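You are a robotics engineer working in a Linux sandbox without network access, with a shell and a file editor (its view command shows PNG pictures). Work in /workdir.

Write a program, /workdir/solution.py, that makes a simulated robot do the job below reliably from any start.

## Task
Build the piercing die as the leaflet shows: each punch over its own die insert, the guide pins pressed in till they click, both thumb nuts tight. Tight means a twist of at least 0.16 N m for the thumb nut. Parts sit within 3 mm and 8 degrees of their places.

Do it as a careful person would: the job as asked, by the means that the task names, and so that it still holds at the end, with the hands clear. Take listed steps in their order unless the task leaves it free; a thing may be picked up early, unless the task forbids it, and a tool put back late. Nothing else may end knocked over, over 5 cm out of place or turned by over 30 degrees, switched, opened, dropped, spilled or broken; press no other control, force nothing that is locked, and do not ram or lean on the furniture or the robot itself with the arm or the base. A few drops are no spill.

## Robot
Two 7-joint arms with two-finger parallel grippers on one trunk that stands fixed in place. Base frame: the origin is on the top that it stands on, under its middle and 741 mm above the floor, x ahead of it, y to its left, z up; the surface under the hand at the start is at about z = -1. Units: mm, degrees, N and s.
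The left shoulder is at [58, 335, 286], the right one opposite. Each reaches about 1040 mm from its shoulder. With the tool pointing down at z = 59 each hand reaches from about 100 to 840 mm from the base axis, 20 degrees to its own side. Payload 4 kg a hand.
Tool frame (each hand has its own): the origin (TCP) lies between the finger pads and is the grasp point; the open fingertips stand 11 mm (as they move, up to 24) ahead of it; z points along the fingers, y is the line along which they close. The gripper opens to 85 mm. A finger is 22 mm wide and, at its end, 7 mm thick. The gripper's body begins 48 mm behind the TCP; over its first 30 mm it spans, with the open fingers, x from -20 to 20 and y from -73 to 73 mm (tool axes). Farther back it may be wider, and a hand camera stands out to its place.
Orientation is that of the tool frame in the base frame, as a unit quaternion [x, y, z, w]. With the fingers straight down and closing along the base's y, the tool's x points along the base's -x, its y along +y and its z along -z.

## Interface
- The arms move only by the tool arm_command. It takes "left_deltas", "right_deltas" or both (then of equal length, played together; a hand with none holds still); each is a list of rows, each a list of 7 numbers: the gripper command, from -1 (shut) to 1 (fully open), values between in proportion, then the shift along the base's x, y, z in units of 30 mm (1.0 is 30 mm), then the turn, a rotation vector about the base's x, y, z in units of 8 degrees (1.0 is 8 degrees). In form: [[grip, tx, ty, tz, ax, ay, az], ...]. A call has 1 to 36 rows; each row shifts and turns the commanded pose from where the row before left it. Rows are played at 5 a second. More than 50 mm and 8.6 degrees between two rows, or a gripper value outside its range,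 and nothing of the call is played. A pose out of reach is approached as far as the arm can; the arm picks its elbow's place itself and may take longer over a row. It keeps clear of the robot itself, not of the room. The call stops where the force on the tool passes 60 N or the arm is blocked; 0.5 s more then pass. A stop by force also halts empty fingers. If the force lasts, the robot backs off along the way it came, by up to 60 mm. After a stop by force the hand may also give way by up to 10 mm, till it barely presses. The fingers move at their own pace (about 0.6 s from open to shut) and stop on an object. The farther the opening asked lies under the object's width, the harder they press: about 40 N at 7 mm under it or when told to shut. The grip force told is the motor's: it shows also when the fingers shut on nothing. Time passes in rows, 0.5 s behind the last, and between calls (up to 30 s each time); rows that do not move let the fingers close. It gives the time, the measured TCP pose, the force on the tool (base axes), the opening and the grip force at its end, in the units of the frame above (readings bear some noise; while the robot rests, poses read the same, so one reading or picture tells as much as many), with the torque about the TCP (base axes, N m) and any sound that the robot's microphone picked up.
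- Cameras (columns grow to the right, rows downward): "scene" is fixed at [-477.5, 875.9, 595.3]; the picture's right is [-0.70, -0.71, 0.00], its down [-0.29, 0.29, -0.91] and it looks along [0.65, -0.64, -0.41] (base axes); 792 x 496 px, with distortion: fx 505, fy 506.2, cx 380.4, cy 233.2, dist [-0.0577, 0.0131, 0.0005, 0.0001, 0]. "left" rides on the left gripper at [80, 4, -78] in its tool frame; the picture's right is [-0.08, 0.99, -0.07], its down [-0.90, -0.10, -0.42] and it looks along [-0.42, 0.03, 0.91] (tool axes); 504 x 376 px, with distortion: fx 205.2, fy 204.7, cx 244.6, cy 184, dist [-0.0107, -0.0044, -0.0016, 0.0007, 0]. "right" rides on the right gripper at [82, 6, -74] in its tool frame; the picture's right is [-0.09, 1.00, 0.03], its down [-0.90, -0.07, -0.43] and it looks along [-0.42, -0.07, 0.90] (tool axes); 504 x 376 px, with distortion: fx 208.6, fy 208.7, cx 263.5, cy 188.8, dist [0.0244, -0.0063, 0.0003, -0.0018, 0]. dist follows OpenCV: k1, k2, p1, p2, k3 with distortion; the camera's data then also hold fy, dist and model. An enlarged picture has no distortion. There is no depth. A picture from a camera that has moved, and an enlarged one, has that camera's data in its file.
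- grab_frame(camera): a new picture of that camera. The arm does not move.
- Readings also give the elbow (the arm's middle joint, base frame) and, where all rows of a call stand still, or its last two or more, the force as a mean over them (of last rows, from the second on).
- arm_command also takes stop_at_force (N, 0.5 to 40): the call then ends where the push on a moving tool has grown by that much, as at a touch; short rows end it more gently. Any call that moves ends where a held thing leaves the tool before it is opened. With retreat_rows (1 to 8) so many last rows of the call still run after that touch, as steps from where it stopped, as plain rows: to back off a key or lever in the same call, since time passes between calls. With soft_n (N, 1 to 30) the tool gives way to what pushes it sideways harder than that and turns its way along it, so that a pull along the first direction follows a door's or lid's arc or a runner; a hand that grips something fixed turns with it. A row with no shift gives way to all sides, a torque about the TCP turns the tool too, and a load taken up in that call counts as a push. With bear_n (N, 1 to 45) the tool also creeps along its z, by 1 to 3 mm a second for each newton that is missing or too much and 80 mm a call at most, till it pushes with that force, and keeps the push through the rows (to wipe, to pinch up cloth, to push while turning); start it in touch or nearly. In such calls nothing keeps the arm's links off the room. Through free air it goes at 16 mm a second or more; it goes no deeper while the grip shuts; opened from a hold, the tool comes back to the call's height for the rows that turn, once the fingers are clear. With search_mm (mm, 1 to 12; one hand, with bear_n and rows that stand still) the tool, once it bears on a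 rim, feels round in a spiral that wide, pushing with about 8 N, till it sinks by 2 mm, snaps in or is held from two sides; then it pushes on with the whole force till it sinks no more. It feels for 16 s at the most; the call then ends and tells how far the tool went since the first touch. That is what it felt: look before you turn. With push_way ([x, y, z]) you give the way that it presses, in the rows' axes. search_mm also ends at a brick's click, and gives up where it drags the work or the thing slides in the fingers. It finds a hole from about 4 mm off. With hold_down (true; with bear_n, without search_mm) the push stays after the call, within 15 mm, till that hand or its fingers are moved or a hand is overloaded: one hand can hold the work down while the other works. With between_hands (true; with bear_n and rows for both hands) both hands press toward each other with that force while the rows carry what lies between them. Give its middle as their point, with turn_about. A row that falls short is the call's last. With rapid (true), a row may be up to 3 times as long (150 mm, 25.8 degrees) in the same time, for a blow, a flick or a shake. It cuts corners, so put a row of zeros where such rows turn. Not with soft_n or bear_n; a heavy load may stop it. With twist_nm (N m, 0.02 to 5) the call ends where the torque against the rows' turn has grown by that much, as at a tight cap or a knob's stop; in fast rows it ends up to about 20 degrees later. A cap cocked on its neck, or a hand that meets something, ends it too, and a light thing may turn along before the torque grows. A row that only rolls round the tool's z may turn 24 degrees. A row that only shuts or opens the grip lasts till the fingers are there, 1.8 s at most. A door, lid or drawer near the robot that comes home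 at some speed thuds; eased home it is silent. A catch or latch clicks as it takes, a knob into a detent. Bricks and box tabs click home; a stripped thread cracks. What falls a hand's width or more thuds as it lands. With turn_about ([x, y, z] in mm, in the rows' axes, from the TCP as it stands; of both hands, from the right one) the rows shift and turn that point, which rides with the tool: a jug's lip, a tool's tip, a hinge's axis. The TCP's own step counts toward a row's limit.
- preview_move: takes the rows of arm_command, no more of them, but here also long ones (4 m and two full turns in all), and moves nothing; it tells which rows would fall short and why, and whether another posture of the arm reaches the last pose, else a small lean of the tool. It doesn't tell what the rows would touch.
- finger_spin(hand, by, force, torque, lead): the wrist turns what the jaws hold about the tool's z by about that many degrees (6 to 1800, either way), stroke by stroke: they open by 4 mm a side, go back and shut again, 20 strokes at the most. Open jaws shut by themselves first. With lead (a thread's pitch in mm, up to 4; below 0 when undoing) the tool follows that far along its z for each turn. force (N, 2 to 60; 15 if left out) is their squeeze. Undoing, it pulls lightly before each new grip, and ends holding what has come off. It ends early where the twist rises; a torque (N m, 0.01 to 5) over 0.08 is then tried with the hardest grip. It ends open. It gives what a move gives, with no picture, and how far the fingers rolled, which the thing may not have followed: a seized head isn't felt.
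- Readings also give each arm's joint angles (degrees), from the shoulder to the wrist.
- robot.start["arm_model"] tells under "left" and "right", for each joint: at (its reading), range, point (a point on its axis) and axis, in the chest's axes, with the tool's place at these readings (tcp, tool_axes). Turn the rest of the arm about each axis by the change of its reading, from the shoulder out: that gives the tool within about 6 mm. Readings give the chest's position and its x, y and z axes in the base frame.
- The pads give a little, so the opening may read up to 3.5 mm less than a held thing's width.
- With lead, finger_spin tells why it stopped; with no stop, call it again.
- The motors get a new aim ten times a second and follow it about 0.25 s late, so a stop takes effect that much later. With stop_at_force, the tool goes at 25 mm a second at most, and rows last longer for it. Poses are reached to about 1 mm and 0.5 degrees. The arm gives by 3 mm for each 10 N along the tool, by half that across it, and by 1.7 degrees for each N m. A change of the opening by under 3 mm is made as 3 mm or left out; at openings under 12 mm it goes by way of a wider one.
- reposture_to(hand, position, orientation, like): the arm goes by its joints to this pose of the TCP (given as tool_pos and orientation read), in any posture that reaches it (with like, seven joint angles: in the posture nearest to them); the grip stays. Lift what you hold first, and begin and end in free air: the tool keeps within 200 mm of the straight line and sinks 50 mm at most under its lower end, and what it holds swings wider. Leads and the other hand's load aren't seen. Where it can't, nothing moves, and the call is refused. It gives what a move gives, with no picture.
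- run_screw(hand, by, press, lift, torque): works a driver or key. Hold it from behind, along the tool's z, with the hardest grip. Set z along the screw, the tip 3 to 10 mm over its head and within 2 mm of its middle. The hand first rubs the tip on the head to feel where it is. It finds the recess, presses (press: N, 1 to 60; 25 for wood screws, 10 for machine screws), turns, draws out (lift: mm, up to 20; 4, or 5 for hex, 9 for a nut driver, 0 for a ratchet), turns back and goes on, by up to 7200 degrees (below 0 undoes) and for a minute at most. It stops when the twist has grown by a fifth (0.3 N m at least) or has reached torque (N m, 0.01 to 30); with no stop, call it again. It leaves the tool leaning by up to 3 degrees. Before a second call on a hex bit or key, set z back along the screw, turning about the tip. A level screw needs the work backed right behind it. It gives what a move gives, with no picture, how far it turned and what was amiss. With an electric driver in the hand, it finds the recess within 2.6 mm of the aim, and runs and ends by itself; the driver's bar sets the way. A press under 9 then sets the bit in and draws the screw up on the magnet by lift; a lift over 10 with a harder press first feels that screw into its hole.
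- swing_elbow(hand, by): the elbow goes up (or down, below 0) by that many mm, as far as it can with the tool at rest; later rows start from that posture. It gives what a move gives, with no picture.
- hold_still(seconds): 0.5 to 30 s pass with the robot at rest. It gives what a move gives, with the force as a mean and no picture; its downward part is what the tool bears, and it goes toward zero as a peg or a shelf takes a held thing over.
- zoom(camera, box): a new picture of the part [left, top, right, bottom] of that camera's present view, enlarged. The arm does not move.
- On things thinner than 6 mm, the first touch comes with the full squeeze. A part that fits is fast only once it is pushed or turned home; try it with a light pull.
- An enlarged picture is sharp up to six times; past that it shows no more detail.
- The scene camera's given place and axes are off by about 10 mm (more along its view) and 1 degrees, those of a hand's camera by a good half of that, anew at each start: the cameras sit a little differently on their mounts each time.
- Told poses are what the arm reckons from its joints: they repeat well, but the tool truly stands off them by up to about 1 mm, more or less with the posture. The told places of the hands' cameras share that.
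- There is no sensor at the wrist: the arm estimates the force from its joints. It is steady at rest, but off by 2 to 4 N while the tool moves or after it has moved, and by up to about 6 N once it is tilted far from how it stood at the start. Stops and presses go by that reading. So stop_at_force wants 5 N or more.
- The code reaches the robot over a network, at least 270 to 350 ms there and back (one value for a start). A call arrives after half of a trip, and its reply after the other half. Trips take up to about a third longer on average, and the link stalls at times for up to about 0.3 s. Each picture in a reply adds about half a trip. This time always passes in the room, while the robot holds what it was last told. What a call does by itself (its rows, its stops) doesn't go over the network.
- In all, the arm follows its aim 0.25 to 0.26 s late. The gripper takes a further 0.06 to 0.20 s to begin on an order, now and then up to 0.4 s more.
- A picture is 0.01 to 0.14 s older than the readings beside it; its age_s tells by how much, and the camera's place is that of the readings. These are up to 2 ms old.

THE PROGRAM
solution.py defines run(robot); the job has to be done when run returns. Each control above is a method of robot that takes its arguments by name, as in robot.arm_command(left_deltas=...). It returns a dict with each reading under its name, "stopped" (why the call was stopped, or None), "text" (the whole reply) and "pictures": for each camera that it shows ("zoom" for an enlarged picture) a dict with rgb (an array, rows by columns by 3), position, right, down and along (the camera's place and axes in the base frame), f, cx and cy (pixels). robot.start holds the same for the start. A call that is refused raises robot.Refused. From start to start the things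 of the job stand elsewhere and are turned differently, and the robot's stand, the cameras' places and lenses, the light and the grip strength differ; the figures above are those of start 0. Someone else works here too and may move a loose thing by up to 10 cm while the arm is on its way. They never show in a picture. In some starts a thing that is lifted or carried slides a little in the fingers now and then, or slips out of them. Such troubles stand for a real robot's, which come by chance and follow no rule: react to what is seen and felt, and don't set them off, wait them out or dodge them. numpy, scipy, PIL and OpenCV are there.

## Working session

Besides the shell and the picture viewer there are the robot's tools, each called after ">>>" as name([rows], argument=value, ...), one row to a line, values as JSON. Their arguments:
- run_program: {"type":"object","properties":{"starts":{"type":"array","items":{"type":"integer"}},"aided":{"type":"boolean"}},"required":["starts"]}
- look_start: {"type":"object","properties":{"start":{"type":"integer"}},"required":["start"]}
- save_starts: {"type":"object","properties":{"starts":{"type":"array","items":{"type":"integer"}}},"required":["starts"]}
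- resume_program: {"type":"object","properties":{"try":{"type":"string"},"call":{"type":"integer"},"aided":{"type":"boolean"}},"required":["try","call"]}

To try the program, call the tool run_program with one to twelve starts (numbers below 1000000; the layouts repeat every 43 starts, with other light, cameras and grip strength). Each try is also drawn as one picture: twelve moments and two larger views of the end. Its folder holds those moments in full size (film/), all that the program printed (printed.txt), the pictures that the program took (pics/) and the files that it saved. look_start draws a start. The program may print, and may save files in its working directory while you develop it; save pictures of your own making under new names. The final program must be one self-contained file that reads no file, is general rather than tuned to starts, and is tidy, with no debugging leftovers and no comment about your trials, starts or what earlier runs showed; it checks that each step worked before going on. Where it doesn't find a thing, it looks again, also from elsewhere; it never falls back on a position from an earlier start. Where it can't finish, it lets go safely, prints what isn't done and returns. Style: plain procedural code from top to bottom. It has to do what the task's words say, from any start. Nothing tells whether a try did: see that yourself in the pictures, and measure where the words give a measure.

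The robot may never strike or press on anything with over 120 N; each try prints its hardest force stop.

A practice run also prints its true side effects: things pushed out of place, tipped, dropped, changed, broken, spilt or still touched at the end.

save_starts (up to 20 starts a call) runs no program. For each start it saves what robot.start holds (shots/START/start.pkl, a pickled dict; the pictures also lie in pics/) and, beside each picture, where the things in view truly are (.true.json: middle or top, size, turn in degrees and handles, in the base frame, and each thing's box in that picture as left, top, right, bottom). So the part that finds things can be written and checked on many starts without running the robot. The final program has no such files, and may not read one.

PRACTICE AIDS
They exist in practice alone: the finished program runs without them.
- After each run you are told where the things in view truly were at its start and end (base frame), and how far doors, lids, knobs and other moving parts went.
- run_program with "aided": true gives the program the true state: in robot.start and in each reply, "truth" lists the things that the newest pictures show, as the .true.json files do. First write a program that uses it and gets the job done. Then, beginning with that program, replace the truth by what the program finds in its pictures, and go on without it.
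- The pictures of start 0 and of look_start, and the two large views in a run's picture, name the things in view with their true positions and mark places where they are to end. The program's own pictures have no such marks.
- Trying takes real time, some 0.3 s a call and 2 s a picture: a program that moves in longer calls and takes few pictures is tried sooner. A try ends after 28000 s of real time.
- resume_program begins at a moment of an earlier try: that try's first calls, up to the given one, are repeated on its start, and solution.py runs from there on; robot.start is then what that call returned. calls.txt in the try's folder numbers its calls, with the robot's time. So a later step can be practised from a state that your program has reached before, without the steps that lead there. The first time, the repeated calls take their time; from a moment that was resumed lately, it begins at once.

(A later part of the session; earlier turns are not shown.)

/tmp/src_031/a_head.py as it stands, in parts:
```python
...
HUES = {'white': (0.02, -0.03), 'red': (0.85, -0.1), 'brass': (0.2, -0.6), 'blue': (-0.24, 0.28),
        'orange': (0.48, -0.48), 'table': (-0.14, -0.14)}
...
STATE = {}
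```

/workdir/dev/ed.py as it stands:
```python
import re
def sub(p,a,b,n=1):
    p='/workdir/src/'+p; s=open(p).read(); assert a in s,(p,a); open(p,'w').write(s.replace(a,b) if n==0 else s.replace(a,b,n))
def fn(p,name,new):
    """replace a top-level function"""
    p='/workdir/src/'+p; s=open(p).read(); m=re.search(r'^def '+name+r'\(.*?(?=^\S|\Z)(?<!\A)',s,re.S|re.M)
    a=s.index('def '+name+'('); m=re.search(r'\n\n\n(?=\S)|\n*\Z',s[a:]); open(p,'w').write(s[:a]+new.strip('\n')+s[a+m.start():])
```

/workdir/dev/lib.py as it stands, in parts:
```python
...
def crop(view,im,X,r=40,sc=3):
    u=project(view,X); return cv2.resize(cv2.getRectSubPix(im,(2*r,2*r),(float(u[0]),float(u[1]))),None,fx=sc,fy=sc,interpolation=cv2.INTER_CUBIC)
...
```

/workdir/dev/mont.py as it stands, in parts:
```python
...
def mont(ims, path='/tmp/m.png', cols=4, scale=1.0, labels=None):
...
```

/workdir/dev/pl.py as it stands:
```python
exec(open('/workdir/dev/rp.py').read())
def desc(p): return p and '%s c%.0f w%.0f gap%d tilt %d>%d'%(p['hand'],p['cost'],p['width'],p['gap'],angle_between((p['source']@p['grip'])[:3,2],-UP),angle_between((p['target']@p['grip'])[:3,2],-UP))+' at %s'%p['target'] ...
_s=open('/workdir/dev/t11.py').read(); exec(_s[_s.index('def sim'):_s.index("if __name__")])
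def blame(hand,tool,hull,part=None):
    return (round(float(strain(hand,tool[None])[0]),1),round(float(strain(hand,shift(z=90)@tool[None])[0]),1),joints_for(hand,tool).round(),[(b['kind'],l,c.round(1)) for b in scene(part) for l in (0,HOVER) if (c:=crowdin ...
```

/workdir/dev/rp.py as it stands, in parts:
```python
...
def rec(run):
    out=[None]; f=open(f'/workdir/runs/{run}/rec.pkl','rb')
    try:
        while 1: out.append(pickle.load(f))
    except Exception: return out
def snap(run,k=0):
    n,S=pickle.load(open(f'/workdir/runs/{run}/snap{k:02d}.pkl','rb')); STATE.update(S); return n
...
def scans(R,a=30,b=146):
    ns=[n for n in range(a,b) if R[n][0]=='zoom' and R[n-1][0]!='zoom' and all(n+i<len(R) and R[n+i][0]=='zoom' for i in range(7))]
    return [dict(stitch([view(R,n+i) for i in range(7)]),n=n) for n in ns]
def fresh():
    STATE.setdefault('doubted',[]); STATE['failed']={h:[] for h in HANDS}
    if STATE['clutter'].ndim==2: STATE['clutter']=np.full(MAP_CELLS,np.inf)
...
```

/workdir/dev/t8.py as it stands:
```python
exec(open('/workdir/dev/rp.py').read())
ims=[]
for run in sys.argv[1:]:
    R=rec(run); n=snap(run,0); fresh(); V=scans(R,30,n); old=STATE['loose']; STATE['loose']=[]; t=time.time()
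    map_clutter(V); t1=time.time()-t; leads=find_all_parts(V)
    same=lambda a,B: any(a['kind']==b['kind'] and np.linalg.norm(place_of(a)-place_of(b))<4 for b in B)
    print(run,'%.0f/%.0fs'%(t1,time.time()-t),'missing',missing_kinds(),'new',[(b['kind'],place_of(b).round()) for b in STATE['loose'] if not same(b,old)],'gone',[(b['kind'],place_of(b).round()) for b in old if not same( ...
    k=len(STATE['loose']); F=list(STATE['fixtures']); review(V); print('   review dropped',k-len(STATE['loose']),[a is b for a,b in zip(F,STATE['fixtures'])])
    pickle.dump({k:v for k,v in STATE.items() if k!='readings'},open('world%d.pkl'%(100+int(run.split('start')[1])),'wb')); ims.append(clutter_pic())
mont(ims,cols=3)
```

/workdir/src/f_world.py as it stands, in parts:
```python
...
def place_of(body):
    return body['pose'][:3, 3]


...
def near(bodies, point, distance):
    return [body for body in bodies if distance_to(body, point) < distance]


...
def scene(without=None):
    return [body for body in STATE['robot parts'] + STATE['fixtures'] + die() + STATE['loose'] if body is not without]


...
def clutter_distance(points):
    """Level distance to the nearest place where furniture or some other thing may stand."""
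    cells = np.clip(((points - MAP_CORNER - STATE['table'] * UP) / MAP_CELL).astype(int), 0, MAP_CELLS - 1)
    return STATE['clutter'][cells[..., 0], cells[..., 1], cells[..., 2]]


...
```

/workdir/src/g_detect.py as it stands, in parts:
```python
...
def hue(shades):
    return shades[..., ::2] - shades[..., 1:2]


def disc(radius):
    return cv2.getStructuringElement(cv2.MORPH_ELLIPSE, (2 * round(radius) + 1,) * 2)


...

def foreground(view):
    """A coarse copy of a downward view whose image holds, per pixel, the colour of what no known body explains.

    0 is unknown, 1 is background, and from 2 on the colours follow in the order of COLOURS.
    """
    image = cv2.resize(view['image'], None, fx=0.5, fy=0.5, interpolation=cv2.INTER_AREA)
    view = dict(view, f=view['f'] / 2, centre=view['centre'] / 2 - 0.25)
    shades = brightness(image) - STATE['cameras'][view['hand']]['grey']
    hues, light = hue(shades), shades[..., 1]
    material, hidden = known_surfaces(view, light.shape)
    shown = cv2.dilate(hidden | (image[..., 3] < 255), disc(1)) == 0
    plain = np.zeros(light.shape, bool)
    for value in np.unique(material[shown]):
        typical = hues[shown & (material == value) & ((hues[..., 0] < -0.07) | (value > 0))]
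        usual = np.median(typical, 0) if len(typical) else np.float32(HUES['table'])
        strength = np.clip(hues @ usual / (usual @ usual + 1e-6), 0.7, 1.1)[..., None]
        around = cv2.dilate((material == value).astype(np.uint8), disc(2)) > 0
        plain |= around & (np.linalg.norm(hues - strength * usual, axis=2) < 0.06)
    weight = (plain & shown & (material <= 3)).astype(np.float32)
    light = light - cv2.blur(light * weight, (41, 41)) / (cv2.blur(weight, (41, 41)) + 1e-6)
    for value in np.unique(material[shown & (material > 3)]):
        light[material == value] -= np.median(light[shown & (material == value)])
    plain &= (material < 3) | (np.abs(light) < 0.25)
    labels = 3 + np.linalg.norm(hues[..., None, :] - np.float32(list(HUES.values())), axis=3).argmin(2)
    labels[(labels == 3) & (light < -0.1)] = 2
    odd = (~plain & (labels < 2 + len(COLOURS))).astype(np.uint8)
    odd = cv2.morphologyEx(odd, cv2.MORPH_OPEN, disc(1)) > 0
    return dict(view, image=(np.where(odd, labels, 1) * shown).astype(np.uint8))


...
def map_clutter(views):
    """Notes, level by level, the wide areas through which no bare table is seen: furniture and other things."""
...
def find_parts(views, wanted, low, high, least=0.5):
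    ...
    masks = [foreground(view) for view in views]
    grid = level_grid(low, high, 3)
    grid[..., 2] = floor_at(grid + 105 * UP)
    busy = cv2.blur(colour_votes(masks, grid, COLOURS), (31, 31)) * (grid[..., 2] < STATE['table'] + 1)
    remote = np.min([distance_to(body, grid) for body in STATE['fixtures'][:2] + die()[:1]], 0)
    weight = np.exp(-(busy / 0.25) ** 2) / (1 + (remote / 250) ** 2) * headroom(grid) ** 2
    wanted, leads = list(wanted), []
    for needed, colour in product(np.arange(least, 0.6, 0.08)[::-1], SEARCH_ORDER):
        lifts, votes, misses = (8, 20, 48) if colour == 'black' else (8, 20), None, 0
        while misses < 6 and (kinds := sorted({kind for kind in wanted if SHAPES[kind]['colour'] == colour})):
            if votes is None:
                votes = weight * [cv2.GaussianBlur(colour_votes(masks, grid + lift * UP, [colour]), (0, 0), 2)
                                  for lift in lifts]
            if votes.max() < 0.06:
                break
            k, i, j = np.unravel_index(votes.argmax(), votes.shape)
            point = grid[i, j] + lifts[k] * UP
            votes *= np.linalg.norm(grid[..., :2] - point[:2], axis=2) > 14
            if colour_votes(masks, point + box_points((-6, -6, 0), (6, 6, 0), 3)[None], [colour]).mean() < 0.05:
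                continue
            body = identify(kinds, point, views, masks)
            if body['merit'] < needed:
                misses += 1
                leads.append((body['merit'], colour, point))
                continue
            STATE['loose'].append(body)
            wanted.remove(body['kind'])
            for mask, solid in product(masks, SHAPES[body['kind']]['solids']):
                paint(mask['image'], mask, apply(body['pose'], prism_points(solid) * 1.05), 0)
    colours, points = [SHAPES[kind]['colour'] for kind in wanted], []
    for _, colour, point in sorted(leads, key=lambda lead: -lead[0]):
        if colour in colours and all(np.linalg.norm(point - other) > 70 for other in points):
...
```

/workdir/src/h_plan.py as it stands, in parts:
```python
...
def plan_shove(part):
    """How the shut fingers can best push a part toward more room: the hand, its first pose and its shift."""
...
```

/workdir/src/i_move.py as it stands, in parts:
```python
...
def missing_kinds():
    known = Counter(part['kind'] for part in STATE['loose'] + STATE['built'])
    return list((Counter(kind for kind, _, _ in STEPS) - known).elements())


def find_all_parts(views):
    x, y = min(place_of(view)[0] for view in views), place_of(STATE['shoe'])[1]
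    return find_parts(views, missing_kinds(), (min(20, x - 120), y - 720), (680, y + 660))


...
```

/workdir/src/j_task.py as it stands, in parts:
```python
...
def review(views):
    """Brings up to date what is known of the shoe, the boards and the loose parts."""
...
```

```bash
cd /workdir; cat > /tmp/e.py <<'E'
exec(open('/workdir/dev/ed.py').read())
sub('g_detect.py','''        typical = hues[shown & (material == value) & ((hues[..., 0] < -0.07) | (value > 0))]
        usual = np.median(typical, 0) if len(typical) else np.float32(HUES['table'])
        strength = np.clip(hues @ usual / (usual @ usual + 1e-6), 0.7, 1.1)[..., None]
        around = cv2.dilate((material == value).astype(np.uint8), disc(2)) > 0
        plain |= around & (np.linalg.norm(hues - strength * usual, axis=2) < 0.06)
''','''        typical = hues[shown & ~glaring.any(2) & (material == value) & ((hues[..., 0] < -0.07) | (value > 0))]
        usual = np.median(typical, 0) if len(typical) else np.float32(HUES['table'])
        around = cv2.dilate((material == value).astype(np.uint8), disc(2)) > 0
        plain |= around & has_hue(hues, glaring, usual)
''')
sub('g_detect.py','''    hues, light = hue(shades), shades[..., 1]
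''','''    hues, light, glaring = hue(shades), shades[..., 1], image[..., :3] > 248
''')
sub('g_detect.py','''def foreground(view):''','''def has_hue(hues, glaring, usual):
    """Which pixels show a surface's usual hue, allowing for what is cut off where red or green is overexposed."""
    lost = np.clip(usual - hues, (0, -0.06), (0.3, 0)) * glaring[..., :2] * ~glaring[..., 2:]
    strength = np.clip((hues + lost) @ usual / (usual @ usual + 1e-6), 0.7, 1.1)[..., None]
    return np.linalg.norm(hues + lost - strength * usual, axis=2) < 0.06


def foreground(view):''')
sub('g_detect.py','''        lifts, votes, misses = (8, 20, 48) if colour == 'black' else (8, 20), None, 0
        while misses < 6 and (kinds''','''        lifts, votes, tries = (8, 20, 48) if colour == 'black' else (8, 20), None, 16 if needed > 0.52 else 6
        while tries and (kinds''')
sub('g_detect.py','''            votes *= np.linalg.norm(grid[..., :2] - point[:2], axis=2) > 14
''','''            apart = np.linalg.norm(grid[..., :2] - point[:2], axis=2)
            votes *= apart > 14
''')
sub('g_detect.py','''                misses += 1
''','''                tries -= 1
                votes *= np.where(apart < 50, 0.75, 1)
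''')
E
python /tmp/e.py; cd dev; (python t8.py 039_start55 039_start54 039_start56 039_start57 039_start58 039_start59 039_start60 039_start61 037_start44 > /tmp/a.txt 2>&1 &  python t8.py 037_start45 037_start46 037_start47 037_start48 037_start49 037_start50 037_start51 037_start52 037_start53 > /tmp/b.txt 2>&1; wait); grep -v "review dropped 0 \[True, True, True, True\]" /tmp/a.txt /tmp/b.txt
```

```text
/tmp/a.txt:039_start55 8/38s missing [] new [('spacer', array([471., 318.,  10.])), ('spacer', array([196., 197.,  -0.]))] gone [('spacer', array([ 155., -456.,   17.]))] low [('spacer', 0.59)]
/tmp/a.txt:039_start54 1/19s missing [] new [] gone [] low []
/tmp/a.txt:039_start56 1/17s missing [] new [] gone [] low []
/tmp/a.txt:039_start57 1/18s missing [] new [] gone [] low [('spacer', 0.56)]
/tmp/a.txt:039_start58 1/17s missing [] new [] gone [] low []
/tmp/a.txt:039_start59 1/16s missing [] new [] gone [] low []
/tmp/a.txt:039_start60 1/17s missing [] new [] gone [] low []
/tmp/a.txt:039_start61 1/24s missing [] new [] gone [] low [('spacer', 0.54)]
/tmp/a.txt:037_start44 1/18s missing [] new [] gone [] low [('guide pin', 0.59)]
/tmp/b.txt:037_start45 2/44s missing [] new [] gone [] low [('spacer', 0.56), ('thumb nut', 0.57), ('thumb nut', 0.58)]
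/tmp/b.txt:037_start46 2/26s missing [] new [] gone [] low [('guide pin', 0.59), ('spring', 0.58), ('spring', 0.54)]
/tmp/b.txt:037_start47 1/19s missing [] new [] gone [] low [('guide pin', 0.59)]
/tmp/b.txt:037_start48 1/21s missing ['collar'] new [] gone [('collar', array([230., -43.,  12.]))] low [('spacer', 0.6)]
/tmp/b.txt:037_start49 1/20s missing [] new [] gone [] low [('collar', 0.59), ('spacer', 0.56)]
/tmp/b.txt:   review dropped 0 [False, True, True, True]
/tmp/b.txt:037_start50 1/21s missing [] new [] gone [] low [('small punch', 0.51)]
/tmp/b.txt:037_start51 1/13s missing [] new [] gone [] low []
/tmp/b.txt:037_start52 1/15s missing [] new [] gone [] low []
/tmp/b.txt:037_start53 1/16s missing [] new [] gone [] low []
```

```bash
cd /workdir; cat > /tmp/t7.py <<'E'
exec(open('/workdir/dev/pl.py').read())
run='037_start48'
R=rec(run); n=snap(run,0); fresh(); STATE['robot']=None
V=scans(R,30,n); print(n,len(V)); STATE['loose']=[]
map_clutter(V)
_i=identify
def identify(k,p,v,m):
    b=_i(k,p,v,m); print(k,p.round(),b['kind'],round(float(b['merit']),2),place_of(b).round() if 'pose' in b else ''); return b
print(find_all_parts(V))
M=[foreground(v) for v in V]; ims=[]
pal=np.uint8([(0,0,0),(90,90,90),(0,0,255),(255,255,255),(255,0,0),(255,255,0),(0,255,255),(255,128,0)])
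P=np.array([230,-43,12.])
for k in sorted(range(len(V)),key=lambda k:np.linalg.norm(place_of(V[k])-P))[:4]:
    ims+=[crop(V[k],V[k]['image'][...,:3].copy(),P,60,2),crop(M[k],pal[M[k]['image']],P,30,4)]
mont(ims,cols=4)
E
python /tmp/t7.py
```

```text
145 12
['stripper plate'] [ 476. -165.   12.] stripper plate 0.85 [ 466. -183.   16.]
['backing plate'] [ 386. -189.   12.] backing plate 0.78 [ 388. -182.   16.]
['spring'] [281. 432.  24.] spring 0.68 [282. 434.  16.]
['spring'] [470. 414.  24.] spring 0.85 [470. 410.  16.]
['holder plate', 'large insert', 'small insert', 'spacer', 'square insert'] [ 317. -117.   24.] holder plate 0.81 [ 311. -139.   17.]
['large insert', 'small insert', 'spacer', 'square insert'] [530. 561.  12.] square insert 0.8 [530. 559.  17.]
['large insert', 'small insert', 'spacer'] [ 212. -138.   12.] large insert 0.7 [ 215. -136.   16.]
['small insert', 'spacer'] [245. 633.  13.] small insert 0.8 [245. 633.   5.]
['spacer'] [398. 504.  12.] spacer 0.6 [396. 499.  12.]
['spacer'] [206. 540.   1.] spacer 0.61 [207. 535.   1.]
['large punch', 'small punch', 'square punch', 'thumb nut'] [215. -99.  12.] thumb nut 0.8 [218. -97.  11.]
['large punch', 'small punch', 'square punch', 'thumb nut'] [440. 519.  12.] thumb nut 0.77 [439. 519.  11.]
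['large punch', 'small punch', 'square punch'] [374. 426.  52.] large punch 0.77 [374. 428.  32.]
['small punch', 'square punch'] [389. 393.  41.] square punch 0.72 [388. 392.  19.]
['small punch'] [323. 591.  52.] small punch 0.78 [323. 590.  30.]
['collar', 'guide pin'] [572. 537.  12.] guide pin 0.78 [574. 536.  12.]
['collar', 'guide pin'] [446. 642.  12.] guide pin 0.76 [449. 644.  12.]
['collar'] [236. -39.  12.] collar 0.31 [231. -42.  14.]
['collar'] [  35. -186.    1.] collar 0.74 [  38. -186.   -1.]
['collar'] [224. -48.  12.] collar 0.5 [230. -43.  12.]
['collar'] [533. 774.  13.] collar 0.06 [533. 788.   4.]
['collar'] [566. 813.  13.] collar 0.16 [556. 829.  -1.]
['collar'] [ 383. -117.   20.] collar -0.14 [ 378. -121.   25.]
['collar'] [503. 429.  24.] collar -0.42 [493. 424.  17.]
['collar'] [239. -24.  24.] collar 0.33 [231. -42.  14.]
['collar'] [ 398. -246.   20.] collar -0.28 [ 401. -248.   23.]
['collar'] [554. 795.  13.] collar 0.07 [536. 789.   4.]
['collar'] [518. 426.  24.] collar -0.43 [506. 424.  18.]
['collar'] [236. -39.  12.] collar 0.31 [231. -42.  14.]
['collar'] [224. -48.  12.] collar 0.5 [230. -43.  12.]
['collar'] [533. 774.  13.] collar 0.06 [533. 788.   4.]
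['collar'] [566. 813.  13.] collar 0.16 [556. 829.  -1.]
['collar'] [ 383. -117.   20.] collar -0.14 [ 378. -121.   25.]
['collar'] [503. 429.  24.] collar -0.42 [493. 424.  17.]
[array([224.  , -48.18,  11.63]), array([566.  , 812.82,  12.56]), array([ 383.  , -117.18,   19.64]), array([ 398.  , -246.18,   19.64]), array([503.  , 428.82,  23.85])]
```

View /tmp/m.png

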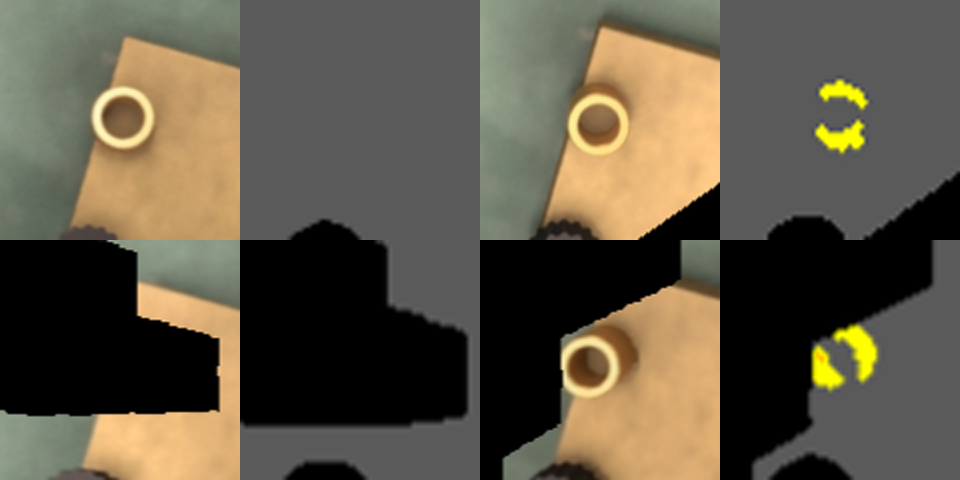

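```bash
cd /workdir; cat > /tmp/e.py <<'E'
exec(open('/workdir/dev/ed.py').read())
sub('g_detect.py','''    hues, light, glaring = hue(shades), shades[..., 1], image[..., :3] > 248
''','''    hues, light = hue(shades), shades[..., 1]
    glaring = (image[..., :3] > 248) & (cv2.medianBlur(image, 13)[..., :1] > 240)
''')
sub('g_detect.py','''allowing for what is cut off where red or green is overexposed.''','''allowing for the red or green that is cut off where it glares.''')
E
python /tmp/e.py; cd dev; (python t8.py 039_start55 037_start48 039_start54 039_start56 039_start57 039_start58 039_start59 039_start60 039_start61 037_start44 031_start33 031_start34 031_start35 031_start36 031_start37 > /tmp/a.txt 2>&1 &  python t8.py 037_start45 037_start46 037_start47 037_start49 037_start50 037_start51 037_start52 037_start53 031_start38 031_start39 031_start40 031_start41 031_start42 > /tmp/b.txt 2>&1; wait); grep -hv "review dropped 0 \[True, True, True, True\]" /tmp/a.txt /tmp/b.txt
```

```text
039_start55 10/43s missing [] new [('spacer', array([471., 318.,  10.])), ('spacer', array([196., 197.,  -0.]))] gone [('spacer', array([ 155., -456.,   17.]))] low [('spacer', 0.59)]
037_start48 2/23s missing [] new [] gone [] low [('spacer', 0.6), ('collar', 0.52)]
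039_start54 2/21s missing [] new [] gone [] low []
039_start56 2/20s missing [] new [] gone [] low []
039_start57 2/22s missing [] new [] gone [] low [('spacer', 0.56)]
039_start58 2/21s missing [] new [] gone [] low []
039_start59 2/20s missing [] new [] gone [] low []
039_start60 2/21s missing [] new [] gone [] low []
039_start61 2/28s missing [] new [] gone [] low [('spacer', 0.54)]
037_start44 2/22s missing [] new [] gone [] low [('guide pin', 0.59)]
031_start33 2/20s missing [] new [] gone [] low []
031_start34 2/19s missing [] new [] gone [] low []
031_start35 2/22s missing [] new [] gone [] low []
031_start36 2/27s missing [] new [] gone [] low [('thumb nut', 0.58)]
031_start37 7/37s missing [] new [] gone [] low []
037_start45 3/47s missing [] new [] gone [] low [('spacer', 0.56), ('thumb nut', 0.57), ('thumb nut', 0.58)]
037_start46 2/29s missing [] new [] gone [] low [('guide pin', 0.59), ('spring', 0.58), ('spring', 0.54)]
037_start47 2/21s missing [] new [] gone [] low [('guide pin', 0.59)]
037_start49 2/25s missing [] new [] gone [] low [('collar', 0.59), ('spacer', 0.56)]
   review dropped 0 [False, True, True, True]
037_start50 2/26s missing [] new [] gone [] low [('small punch', 0.51)]
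037_start51 2/16s missing [] new [] gone [] low []
037_start52 2/19s missing [] new [] gone [] low []
037_start53 2/21s missing [] new [] gone [] low []
031_start38 2/32s missing [] new [] gone [] low [('spacer', 0.58), ('spacer', 0.52), ('guide pin', 0.55), ('guide pin', 0.56)]
031_start39 2/18s missing [] new [] gone [] low []
031_start40 2/22s missing [] new [] gone [] low []
031_start41 2/22s missing [] new [] gone [] low []
031_start42 2/45s missing ['guide pin'] new [] gone [('guide pin', array([341., 428.,  16.]))] low [('spacer', 0.54), ('spacer', 0.5), ('guide pin', 0.52)]
```

```bash
cd /workdir; cat > /tmp/t7.py <<'E'
exec(open('/workdir/dev/pl.py').read())
run='031_start42'
R=rec(run); n=snap(run,0); fresh(); STATE['robot']=None
print([(b['kind'],place_of(b).round(),round(float(b['merit']),2)) for b in STATE['loose'] if b['merit']<0.6])
V=scans(R,30,n); print(n,len(V)); STATE['loose']=[p for p in STATE['loose'] if p['kind'] not in('guide pin','spacer')]
map_clutter(V)
_i=identify
def identify(k,p,v,m):
    b=_i(k,p,v,m)
    if b['merit']>0.3: print(k,p.round(),b['kind'],round(float(b['merit']),2),round(float(b['match']),2),place_of(b).round() if 'pose' in b else '')
    return b
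print(find_all_parts(V)[:3])
M=[foreground(v) for v in V]; ims=[]
pal=np.uint8([(0,0,0),(90,90,90),(0,0,255),(255,255,255),(255,0,0),(255,255,0),(0,255,255),(255,128,0)])
P=np.array([341,428,16.])
for k in sorted(range(len(V)),key=lambda k:np.linalg.norm(place_of(V[k])-P))[:4]:
    ims+=[crop(V[k],V[k]['image'][...,:3].copy(),P,60,2),crop(M[k],pal[M[k]['image']],P,30,4)]
mont(ims,cols=4)
E
python /tmp/t7.py
```

```text
[('square insert', array([248., 343.,  21.]), 0.58), ('spacer', array([225., 455.,  18.]), 0.56), ('square punch', array([279., 201.,  24.]), 0.58), ('guide pin', array([428., 271.,  16.]), 0.52), ('guide pin', array([341., 428.,  16.]), 0.52)]
170 15
['spacer'] [110. 441.   6.] spacer 0.54 0.59 [108. 444.   6.]
['spacer'] [221. 459.  17.] spacer 0.5 0.55 [224. 455.  18.]
['spacer'] [ 98. 450.   6.] spacer 0.48 0.53 [108. 443.   6.]
['spacer'] [230. 447.  29.] spacer 0.47 0.47 [226. 455.  17.]
['spacer'] [122. 450.  18.] spacer 0.48 0.53 [108. 443.   6.]
['spacer'] [236. 462.  29.] spacer 0.57 0.62 [225. 455.  18.]
['spacer'] [ 95. 435.   6.] spacer 0.44 0.44 [106. 444.   6.]
['spacer'] [212. 447.  17.] spacer 0.53 0.58 [225. 455.  17.]
['guide pin'] [428. 273.  17.] guide pin 0.52 0.52 [428. 271.  16.]
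['guide pin'] [341. 429.  17.] guide pin 0.42 0.42 [342. 427.  16.]
['guide pin'] [344. 414.  29.] guide pin 0.45 0.45 [342. 427.  16.]
['guide pin'] [428. 258.   6.] guide pin 0.52 0.52 [428. 271.  16.]
['guide pin'] [437. 285.  17.] guide pin 0.51 0.51 [428. 271.  16.]
['guide pin'] [332. 441.  17.] guide pin 0.42 0.42 [342. 427.  16.]
['spacer'] [110. 441.   6.] spacer 0.54 0.59 [108. 444.   6.]
['spacer'] [221. 459.  17.] spacer 0.5 0.55 [224. 455.  18.]
['guide pin'] [428. 273.  17.] guide pin 0.52 0.52 [428. 271.  16.]
['guide pin'] [341. 429.  17.] guide pin 0.42 0.42 [342. 427.  16.]
['guide pin'] [344. 414.  29.] guide pin 0.45 0.45 [342. 427.  16.]
['guide pin'] [332. 441.  17.] guide pin 0.42 0.42 [342. 427.  16.]
[array([428.  , 258.32,   5.75]), array([344.  , 414.32,  29.29])]
```

View /tmp/m.png

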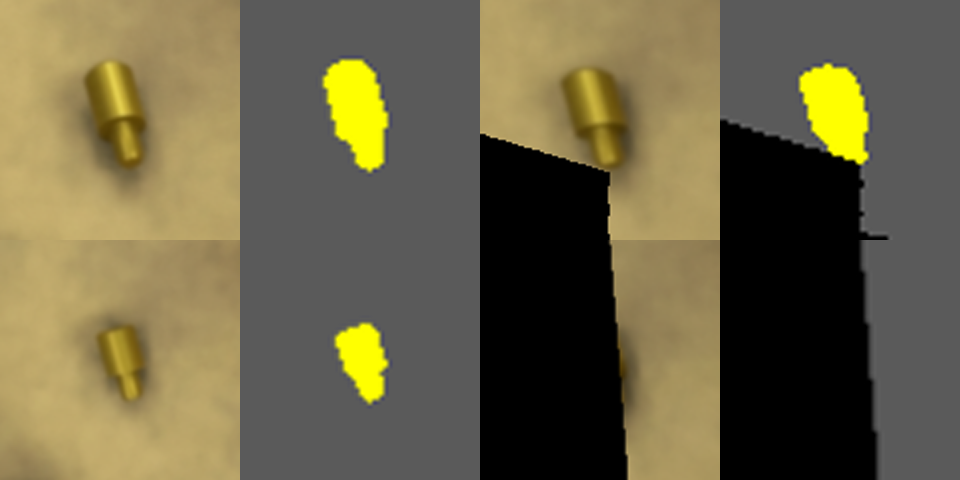

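```bash
cd /workdir; cat src/b_shapes.py | sed -n 1,110p; cat src/c_robot.py | sed -n 20,101p
```

```text
# ---------------------------------------------------------------- shapes

def rod(radius, z0, z1, x=0.0, y=0.0, bevels=(0, 0)):
    return bar(radius, 0.0, z0, z1, x, y, bevels)


def bar(half_x, half_y, z0, z1, x=0.0, y=0.0, bevels=(0, 0)):
    """An upright prism; bevels are the chamfers of its lower and upper rim, negative for those of a hole."""
    return (x, y, z0, z1, half_x, half_y, bevels)


def shape(colour, solids, holes=(), fold=0, flips=True):
    """The first solid is the one to grip. fold is the symmetry about z (0: round); flips: both ends are alike."""
    extent = max(np.hypot(np.hypot(abs(x) + a, abs(y) + b), max(-z0, z1)) for x, y, z0, z1, a, b, _ in solids)
    return dict(colour=colour, solids=list(solids), holes=list(holes), fold=fold, flips=flips, flutes=0, extent=extent,
                foot=min(solid[2] for solid in solids), top=max(solid[3] for solid in solids))


def ring(colour, radius, bore, height, bevels, countersink=0.0):
    ends = (-height / 2, height / 2)
    return shape(colour, [rod(radius, *ends, bevels=bevels)], [rod(bore, *ends, bevels=(-countersink, -countersink))],
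                 flips=bevels[0] == bevels[1])


def punch(head, shank, square=False):
    return shape('black', [bar(head, head * square, 14.5, 26.5, bevels=(0, 1)),
                           bar(shank, shank * square, -26.5, 14.5, bevels=(1.5, 0))], fold=4 * square, flips=False)


def pierced_plate(colour, height):
    ends = (-height / 2, height / 2)
    holes = [rod(7.4, *ends, x) for x in (-78, 40, 78)] + [rod(4.4, *ends, -39), bar(5.4, 5.4, *ends)]
    return shape(colour, [bar(95, 19, *ends)], holes, fold=1)


SHAPES = {
    'shoe': shape('grey', [bar(110, 60, -22, 0)] + [rod(7, 0, 76, x) for x in (-78, 78)]
                  + [rod(3.8, 79, 88, x) for x in (-78, 78)],
                  [rod(11.4, -12, 0, -39), bar(12.5, 12.5, -12, 0), rod(15.4, -12, 0, 40),
                   rod(4.4, -12, 0, -39, -42), rod(4.4, -12, 0, 39, -42)], fold=1),
    'parts board': shape('wood', [bar(165, 120, -12, 0), bar(75, 18, 0, 30, -69.5, -70), bar(50, 18, 0, 12, 85.5, -70)],
                         [rod(4.7, 0, 30, -124.5, -70), bar(5.8, 5.8, 0, 30, -69.5, -70), rod(7.7, 0, 30, -14.5, -70),
                          rod(4.9, 0, 12, 60.5, -70), rod(4.9, 0, 12, 110.5, -70)], fold=1),
    'plate board': shape('wood', [bar(165, 120, -12, 0)] + [bar(105, 4, 0, 8, 20, y) for y in (-60, 60)], fold=1),
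    'leaflet': shape('white', [bar(148.5, 210, -2, 0, 148.5)], fold=1),
    'leaflet foot': shape('white', [bar(98, 210, 0, 6, 96)], fold=1),
    'arm base': shape('white', [bar(53, 50, -12, 0), rod(48, 0, 360), bar(15, 32, 0, 130, -45)], fold=1),
    'post': shape('black', [rod(56, -12, 60), bar(100, 24, 80, 108, -10), bar(60, 45, 60, 108, -45),
                            bar(60, 18, 108, 900, -42)], fold=1),
    'arm base zone': shape('white', [rod(44, -12, 25), rod(60, 25, 360), bar(15, 32, 0, 130, -45)], fold=1),
    'post zone': shape('black', [rod(42, -12, 20), rod(56, 20, 60), bar(100, 24, 80, 108, -10),
                                 bar(60, 45, 60, 108, -45), bar(60, 18, 108, 900, -42)], fold=1),
    'small insert': ring('white', 11, 4.1, 22, (1.5, 0)),
    'square insert': shape('white', [bar(12, 12, -11, 11, bevels=(1.5, 0))], [bar(5.1, 5.1, -11, 11)], 4, False),
    'large insert': ring('white', 15, 7.1, 22, (1.5, 0)),
    'guide pin': shape('brass', [rod(7, -3, 13, bevels=(0, 1.01)), rod(4, -13, -3, bevels=(1.5, 0))], flips=False),
    'spacer': ring('white', 12, 7.4, 16, (0.6, 0.6), 0.6),
    'stripper plate': pierced_plate('blue', 8),
    'spring': ring('red', 13.5, 7.5, 25, (0.6, 0.6), 0.6),
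    'holder plate': pierced_plate('white', 10),
    'small punch': punch(8, 4),
    'square punch': punch(9, 5, square=True),
    'large punch': punch(11, 7),
    'collar': ring('brass', 11.5, 7.4, 12.3, (0.6, 0.6), 0.6),
    'backing plate': shape('orange', [bar(95, 19, -4, 4)], [rod(7.5, -4, 4, x) for x in (-78, 78)], fold=2),
    'thumb nut': dict(shape('black', [rod(14.55, -3, 7), rod(9, -7, -3)], [rod(4.1, -7, 7, bevels=(-0.8, 0))],
                            flips=False), flutes=18),
}


def crossing(prism, origin, ways):
    """Distances at which rays enter and leave a prism; a miss enters after it leaves."""
    x, y, z0, z1, a, b, _ = prism
    ways = np.where(np.abs(ways) < 1e-9, 1e-9, ways)
    origin = origin - (x, y, (z0 + z1) / 2)
    middle, half = -origin / ways, np.array([a, b, (z1 - z0) / 2]) / np.abs(ways)
    if b:
        return (middle - half).max(-1), (middle + half).min(-1)
    flat = np.hypot(ways[..., 0], ways[..., 1])
    nearest = -(origin[..., 0] * ways[..., 0] + origin[..., 1] * ways[..., 1]) / flat ** 2
    room = a * a - ((origin[..., 0] * ways[..., 1] - origin[..., 1] * ways[..., 0]) / flat) ** 2
    chord = np.sign(room) * np.sqrt(np.abs(room)) / flat
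    return (np.maximum(nearest - chord, (middle - half)[..., 2]), np.minimum(nearest + chord, (middle + half)[..., 2]))


def first_hit(body, origin, ways):
    """Distance along each ray (base frame) to the body, infinite for a miss."""
    form = SHAPES[body['kind']]
    origin, ways = local(body['pose'], origin), ways @ body['pose'][:3, :3]
    holes = [crossing(hole, origin, ways) for hole in form['holes']]
    best = np.inf
    for solid in form['solids']:
        enter, leave = crossing(solid, origin, ways)
        for hole_enter, hole_leave in holes:
            enter = np.where((hole_enter <= enter + 1e-3) & (hole_leave > enter), hole_leave, enter)
        best = np.where((leave > enter + 0.05) & (enter > 0), np.minimum(best, enter), best)
    return best


def distance_to(body, points):
    """Distance of each point (base frame) from a body, its holes counted as solid."""
    px, py, pz = np.moveaxis(local(body['pose'], points), -1, 0)
    best = np.inf
    for x, y, z0, z1, a, b, _ in SHAPES[body['kind']]['solids']:
        dx, dy = np.abs(px - x), np.abs(py - y)
        side = np.hypot(np.maximum(dx - a, 0), np.maximum(dy - b, 0)) if b else np.maximum(np.hypot(dx, dy) - a, 0)
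        best = np.minimum(best, np.hypot(side, pz - np.clip(pz, z0, z1)))
    return best
    return STATE['readings'][hand + '_gripper_width']


def joint_angles(hand):
    return STATE['readings'][hand + '_joint angles'] * JOINT_SENSE[hand]


def play(hand, steps, **options):
    """Plays steps of six numbers (mm and degrees, base axes), keeps track of the commanded pose and gives the reply."""
    grip = float(np.clip(STATE['grip'][hand] / 42.5 - 1, -1, 1))
    rows = [[grip] + (np.asarray(step) / (30, 30, 30, 8, 8, 8)).tolist() for step in steps]
    for first in range(0, len(rows), 36):
        reply = call('arm_command', **{hand + '_deltas': rows[first:first + 36]}, **options)
        if reply['stopped'] or 'out of reach' in reply['text']:
            STATE['aim'][hand] = tool_pose(hand)
            return reply
    STATE['aim'][hand] = reduce(nudged, steps, STATE['aim'][hand])
    return reply


def follow(hand, poses, stride=40.0, rest=0, **options):
    """Takes the tool through the poses in straight lines, then rests for some rows."""
    steps = []
    for start, end in zip([STATE['aim'][hand], *poses], poses):
        step = step_between(start, end)
        count = int(max(np.linalg.norm(step[:3]) / stride, np.linalg.norm(step[3:]) / 8.4)) + 1
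        steps += [step / count] * count
    return play(hand, steps + [np.zeros(6)] * rest, **options)


def feel(hand, goal, force, stride=2.0, tries=5):
    """Goes straight toward the goal until the tool is stopped twice at the same place."""
    for attempt in range(tries):
        start, before = STATE['aim'][hand], tool_pose(hand)[:3, 3]
        step = step_between(start, goal)
        if "row's line" not in (follow(hand, [goal], stride, stop_at_force=force)['stopped'] or ''):
            break
        share = (tool_pose(hand) - start)[:3, 3] @ step[:3] / (step[:3] @ step[:3] + 1e-9)
        STATE['aim'][hand] = nudged(start, np.clip(share, 0, 1) * step)
        if attempt and np.linalg.norm(tool_pose(hand)[:3, 3] - before) < 1:
            break


def bear(hand, forces, **options):
    """Pushes straight down with one force after the other, or until something clicks, and eases off again."""
    clicks = STATE['clicks']
    for force in forces:
        reply = play(hand, [np.zeros(6)] * 6, bear_n=force, push_way=[0, 0, -1], **options)
        if reply['stopped'] or STATE['clicks'] > clicks:
            break
    give = ARM_GIVE * (1 + tool_pose(hand)[2, 2] ** 2) * max(0, reply[hand + '_ft_force'][2] - 2)
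    play(hand, [np.r_[give * UP, 0, 0, 0]])
    STATE['aim'][hand] = tool_pose(hand)


def rise(hand, height):
    """Draws the tool up, slowly at first."""
    follow(hand, [over(STATE['aim'][hand], min(height, stage)) for stage in (3, 10, np.inf)], stride=15)
    if np.abs(step_between(tool_pose(hand), STATE['aim'][hand])).max() > 1:
        STATE['aim'][hand] = tool_pose(hand)


def set_grip(hand, width):
    STATE['grip'][hand] = width
    return play(hand, [np.zeros(6)] * 2)


def reposture(hand, pose):
    """Goes to the pose by the joints, into the elbow-up posture; tells whether the robot found a way to try."""
    try:
        reply = call('reposture_to', hand=hand, position=pose[:3, 3].tolist(),
                     orientation=Rotation.from_matrix(pose[:3, :3]).as_quat().tolist(),
                     like=(joints_for(hand, pose) * JOINT_SENSE[hand]).tolist())
    except STATE['robot'].Refused:
        return False
    STATE['aim'][hand] = pose if is_at(hand, pose) and not reply['stopped'] else tool_pose(hand)
    return True


def pointing(position, heading, tilt=0.0):
    """Tool pose with the camera on the side of the heading and the fingers tilted from plumb toward it."""
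    return shift(*position) @ turn(z=heading) @ turn(x=180) @ turn(y=tilt)
```

```bash
cd /workdir; cat > /tmp/t7.py <<'E'
exec(open('/workdir/dev/pl.py').read())
ims=[]
for run,k,P in (('039_start60',10,(312,-236,5)),('039_start57',15,(415.7,-46.3,26.9)),('039_start61',4,(500,29,3))):
    R=rec(run); n=snap(run,k); fresh(); STATE['robot']=None; P=np.array(P,float)
    print(run,n,len(R),sorted(glob.glob(f'/workdir/runs/{run}/snap*'))[-1],[(b['kind'],place_of(b).round(1)) for b in near(scene(),P,40)])
    V=scans(R,max(30,len(R)-120),len(R))
    for j in sorted(range(len(V)),key=lambda j:np.linalg.norm(place_of(V[j])-P))[:3:2]:
        ims+=[crop(V[j],V[j]['image'][...,:3].copy(),P,*((170,1.2) if '60' in run else (68,3)))]
mont(ims,cols=2)
E
python /tmp/t7.py
```

```text
039_start60 1086 1739 /workdir/runs/039_start60/snap10.pkl [('shoe', array([ 214.8, -200. ,   16.2]))]
039_start57 2424 3227 /workdir/runs/039_start57/snap15.pkl [('shoe', array([371.7, -85.1,  15.8])), ('small insert', array([409.3, -75. ,  14.9])), ('guide pin', array([398.4, -34.4,  18.9])), ('spacer', array([447. , -64.8,  23.9])), ('stripper plate', array([371.7, -85.1,  35.8])), ('spring', array([447. , -64.8,  52.4])), ('holder plate', array([371.6, -85.2,  69.8])), ('small punch', array([409.3, -75. ,  60.4]))]
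039_start61 409 1869 /workdir/runs/039_start61/snap04.pkl [('leaflet', array([497.8,  90.4,   3.8])), ('leaflet foot', array([497.8,  90.4,  -3.3]))]
```

View /tmp/m.png

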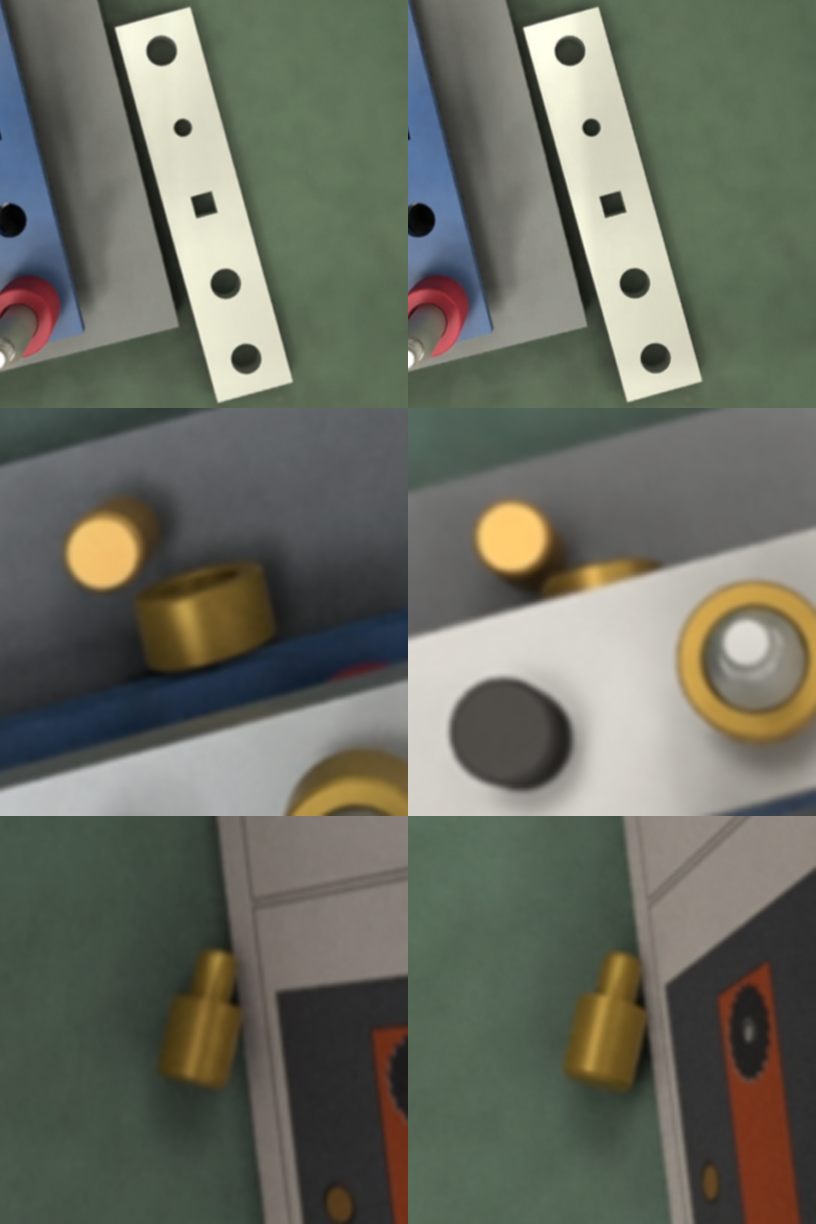

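```bash
cd /workdir; cat > /tmp/t7.py <<'E'
exec(open('/workdir/dev/pl.py').read())
out={}
for run,k,P,kind in (('039_start60',10,(312,-236,5),'holder plate'),('039_start57',15,(415.7,-46.3,26.9),'collar'),('039_start61',4,(500,29,3),'guide pin')):
    R=rec(run); n=snap(run,k); fresh(); STATE['robot']=None; P=np.array(P,float)
    V=scans(R,max(30,len(R)-120),len(R)); review(V)
    STATE['loose']=[p for p in STATE['loose'] if p['kind']!=kind]
    part=identify([kind],P,V,[foreground(v) for v in V]); STATE['loose'].append(part); STATE['held']=None
    print(run,part['merit'],part['pose'].round(2),missing_kinds(),clutter_distance(place_of(part)))
    out[run]=pickle.dumps({k:v for k,v in STATE.items()})
    print(plan_shove(part))
pickle.dump(out,open('/workdir/dev/stuck.pkl','wb'))
E
python /tmp/t7.py; cat dev/rs.sh; cat dev/hooks.py | head -60
```

```text
039_start60 0.8052296657590121 [[   0.27    0.96   -0.    312.22]
 [  -0.96    0.27    0.   -236.46]
 [   0.     -0.      1.     -1.49]
 [   0.      0.      0.      1.  ]] [] 353.3503723144531
('right', array([[   0.88,   -0.26,   -0.41,  293.85],
       [  -0.23,   -0.97,    0.11, -349.05],
       [  -0.42,    0.  ,   -0.91,   22.28],
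       [   0.  ,    0.  ,    0.  ,    1.  ]]), array([ 9.06, 33.81,  0.  ]))
039_start57 0.13889624107612492 [[  0.    -0.98  -0.2  415.72]
 [  0.    -0.2    0.98 -46.54]
 [ -1.    -0.    -0.    27.11]
 [  0.     0.     0.     1.  ]] [] 500.0
(None, None, None)
039_start61 0.5669428144138017 [[ -0.     0.98  -0.21 499.87]
 [  0.    -0.21  -0.98  28.86]
 [ -1.    -0.    -0.     3.72]
 [  0.     0.     0.     1.  ]] [] 500.0
(None, None, None)
#!/bin/bash
# rs.sh run k upto [extra files]: builds a solution.py that resumes at step k
cd /workdir; echo "UPTO=$3; _run=_resume('$1',$2)" > /tmp/rs.py; dev/mk.sh dev/res.py /tmp/rs.py $4
n=$(python -c "
import pickle;print(pickle.load(open('runs/$1/snap%02d.pkl'%$2,'rb'))[0])")
r=$(awk -v n=$n '/REFUSED/ && $1+0<n' runs/$1/log.txt | wc -l); t=$(awk -v n=$n '$1==n{print $2; exit}' runs/$1/log.txt); echo "n $n refused $r time $t"; grep -B1 -A1 " $t s" runs/$1/calls.txt


# ======== DEV HOOKS (not in the final program)
import pickle as _pk, time as _tm, traceback as _tb, sys as _sys, os as _os, resource as _rs
np.set_printoptions(precision=1,suppress=True,linewidth=200)
_D=dict(depth=0,n=0,log=None,rec=None,truth=None)
def _L(*a):
    _D['log'].write('%4d %6.1f %s%s\n'%(_D['n'],STATE.get('readings',{}).get('t',0),' '*_D['depth'],' '.join(map(str,a)))); _D['log'].flush()
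def _pose(T):
    return '[%.1f %.1f %.1f t%.1f h%.1f]'%(*T[:3,3],angle_between(T[:3,2],UP),heading_of(T))
def _s(x):
    if isinstance(x,dict):
        if 'kind' in x: return '<%s %s m%.2f/%d>'%(x['kind'],_pose(x['pose']),x.get('match',0),x.get('length',0))
        if 'grip' in x: return '<plan %s c%.1f w%.0f gap%d grip%s target%s>'%(x['hand'],x['cost'],x['width'],x['gap'],_pose(np.linalg.inv(x['grip'])),_pose(x['target']))
        return 'v%s'%x.get('n','') if 'image' in x else '{}'
    if isinstance(x,np.ndarray): return _pose(x) if x.shape==(4,4) else str(x) if x.size<7 else 'arr'
    if isinstance(x,(list,tuple)): return '('+' '.join(_s(e) for e in x[:4])+')'
    if isinstance(x,float): return '%.1f'%x
    return 'fn' if callable(x) else str(x)
def _wrap(name,post=None,enter=False):
    f=globals().get(name)
    if f is None: return
    def g(*a,**k):
        head=name+' '+' '.join(_s(x) for x in a); t=_tm.process_time()
        if name in('do_step',) and _D['rec']:
            _pk.dump((_D['n'],{k:v for k,v in STATE.items() if k!='robot'}|{'readings':{k:v for k,v in STATE['readings'].items() if k!='pictures'}}),open('snap%02d.pkl'%len(STATE['built']),'wb'))
        if enter: _L('>',head)
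        _D['depth']+=1
        try: r=f(*a,**k)
        finally: _D['depth']-=1
        t=_tm.process_time()-t
        _L('< '+name if enter else head,'->',_s(r),post(*a) if post else '','cpu%.0f'%t if t>1 else ''); return r
    globals()[name]=g
for _n in 'explore do_step fit_part pick_up set_aside seek line_up lower press screw_on put_down shove'.split(): _wrap(_n,enter=True)
for _n in 'travel find_fixture access_to_spot plan_shove spin'.split(): _wrap(_n)
def _tru(step,*a):
    T=_D['truth'] or []; sh=[t for t in T if 'shoe' in t['name']]
    if not sh: return ''
    S=shift(*sh[0]['centre'][:2],sh[0]['foot_top_z'][0]+22)@turn(z=sh[0]['yaw'])
    return 'TRUE '+' '.join('%s t%s'%(np.round(local(S,t['centre'])-step[1]),t.get('tilt')) for t in T if all(w in t['name'] for w in step[0].split()) and np.linalg.norm(local(S,t['centre'])-step[1])<70)
_wrap('seen_in_place',_tru)
_wrap('calibrate',lambda h:(step_between(STATE['cameras'][h]['told'],STATE['cameras'][h]['mount']),round(STATE['cameras'][h]['scale'],4),_s(STATE['shoe'])))
_wrap('adjust_camera',lambda h,v,s,*a:[round(float(b['match']),2) for b in s])
_wrap('recheck',lambda p,*a:_s(p)); _wrap('check_grip',lambda *a:_s(STATE['held'])); _wrap('locate_shoe',lambda *a:_s(STATE['shoe']))
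_wrap('find_parts',lambda *a:'missing %s\n'%missing_kinds()+'\n'.join('      '+_s(b) for b in STATE['loose']))
_call=call
def call(control,**a):
    try: r=_call(control,**a)
    except STATE['robot'].Refused as e:
        _L('REFUSED',control,e)
        if _D['rec']: _pk.dump((control,None),_D['rec'])
        _D['n']+=1; raise
    _D['n']+=1
    if r.get('truth'): _D['truth']=r['truth']
    if _D['rec']:
        q=dict(r); q['pictures']={c:dict(p,rgb=cv2.imencode('.png',p['rgb'],[cv2.IMWRITE_PNG_COMPRESSION,1])[1]) for c,p in (r.get('pictures') or {}).items()}; _pk.dump((control,q),_D['rec']); _D['rec'].flush()
    ex=[l[:400] for l in r['text'].split('\n') if not l.startswith(('left_','right_','chest','t:','stops so','head pan')) and 'joints allow' not in l] if control!='zoom' else []
    opt={k:v for k,v in a.items() if k in('stop_at_force','bear_n','search_mm','by','torque','twist_nm','soft_n')}
    h=a.get('hand') or ('left' if 'left_deltas' in a else 'right')
    if ex or opt: _L(' .',control[:3],opt,r[h+'_tool_pos'],'F',r[h+'_ft_force'],'M',r[h+'_ft_torque'][2],'w',r[h+'_gripper_width'],*ex)
```

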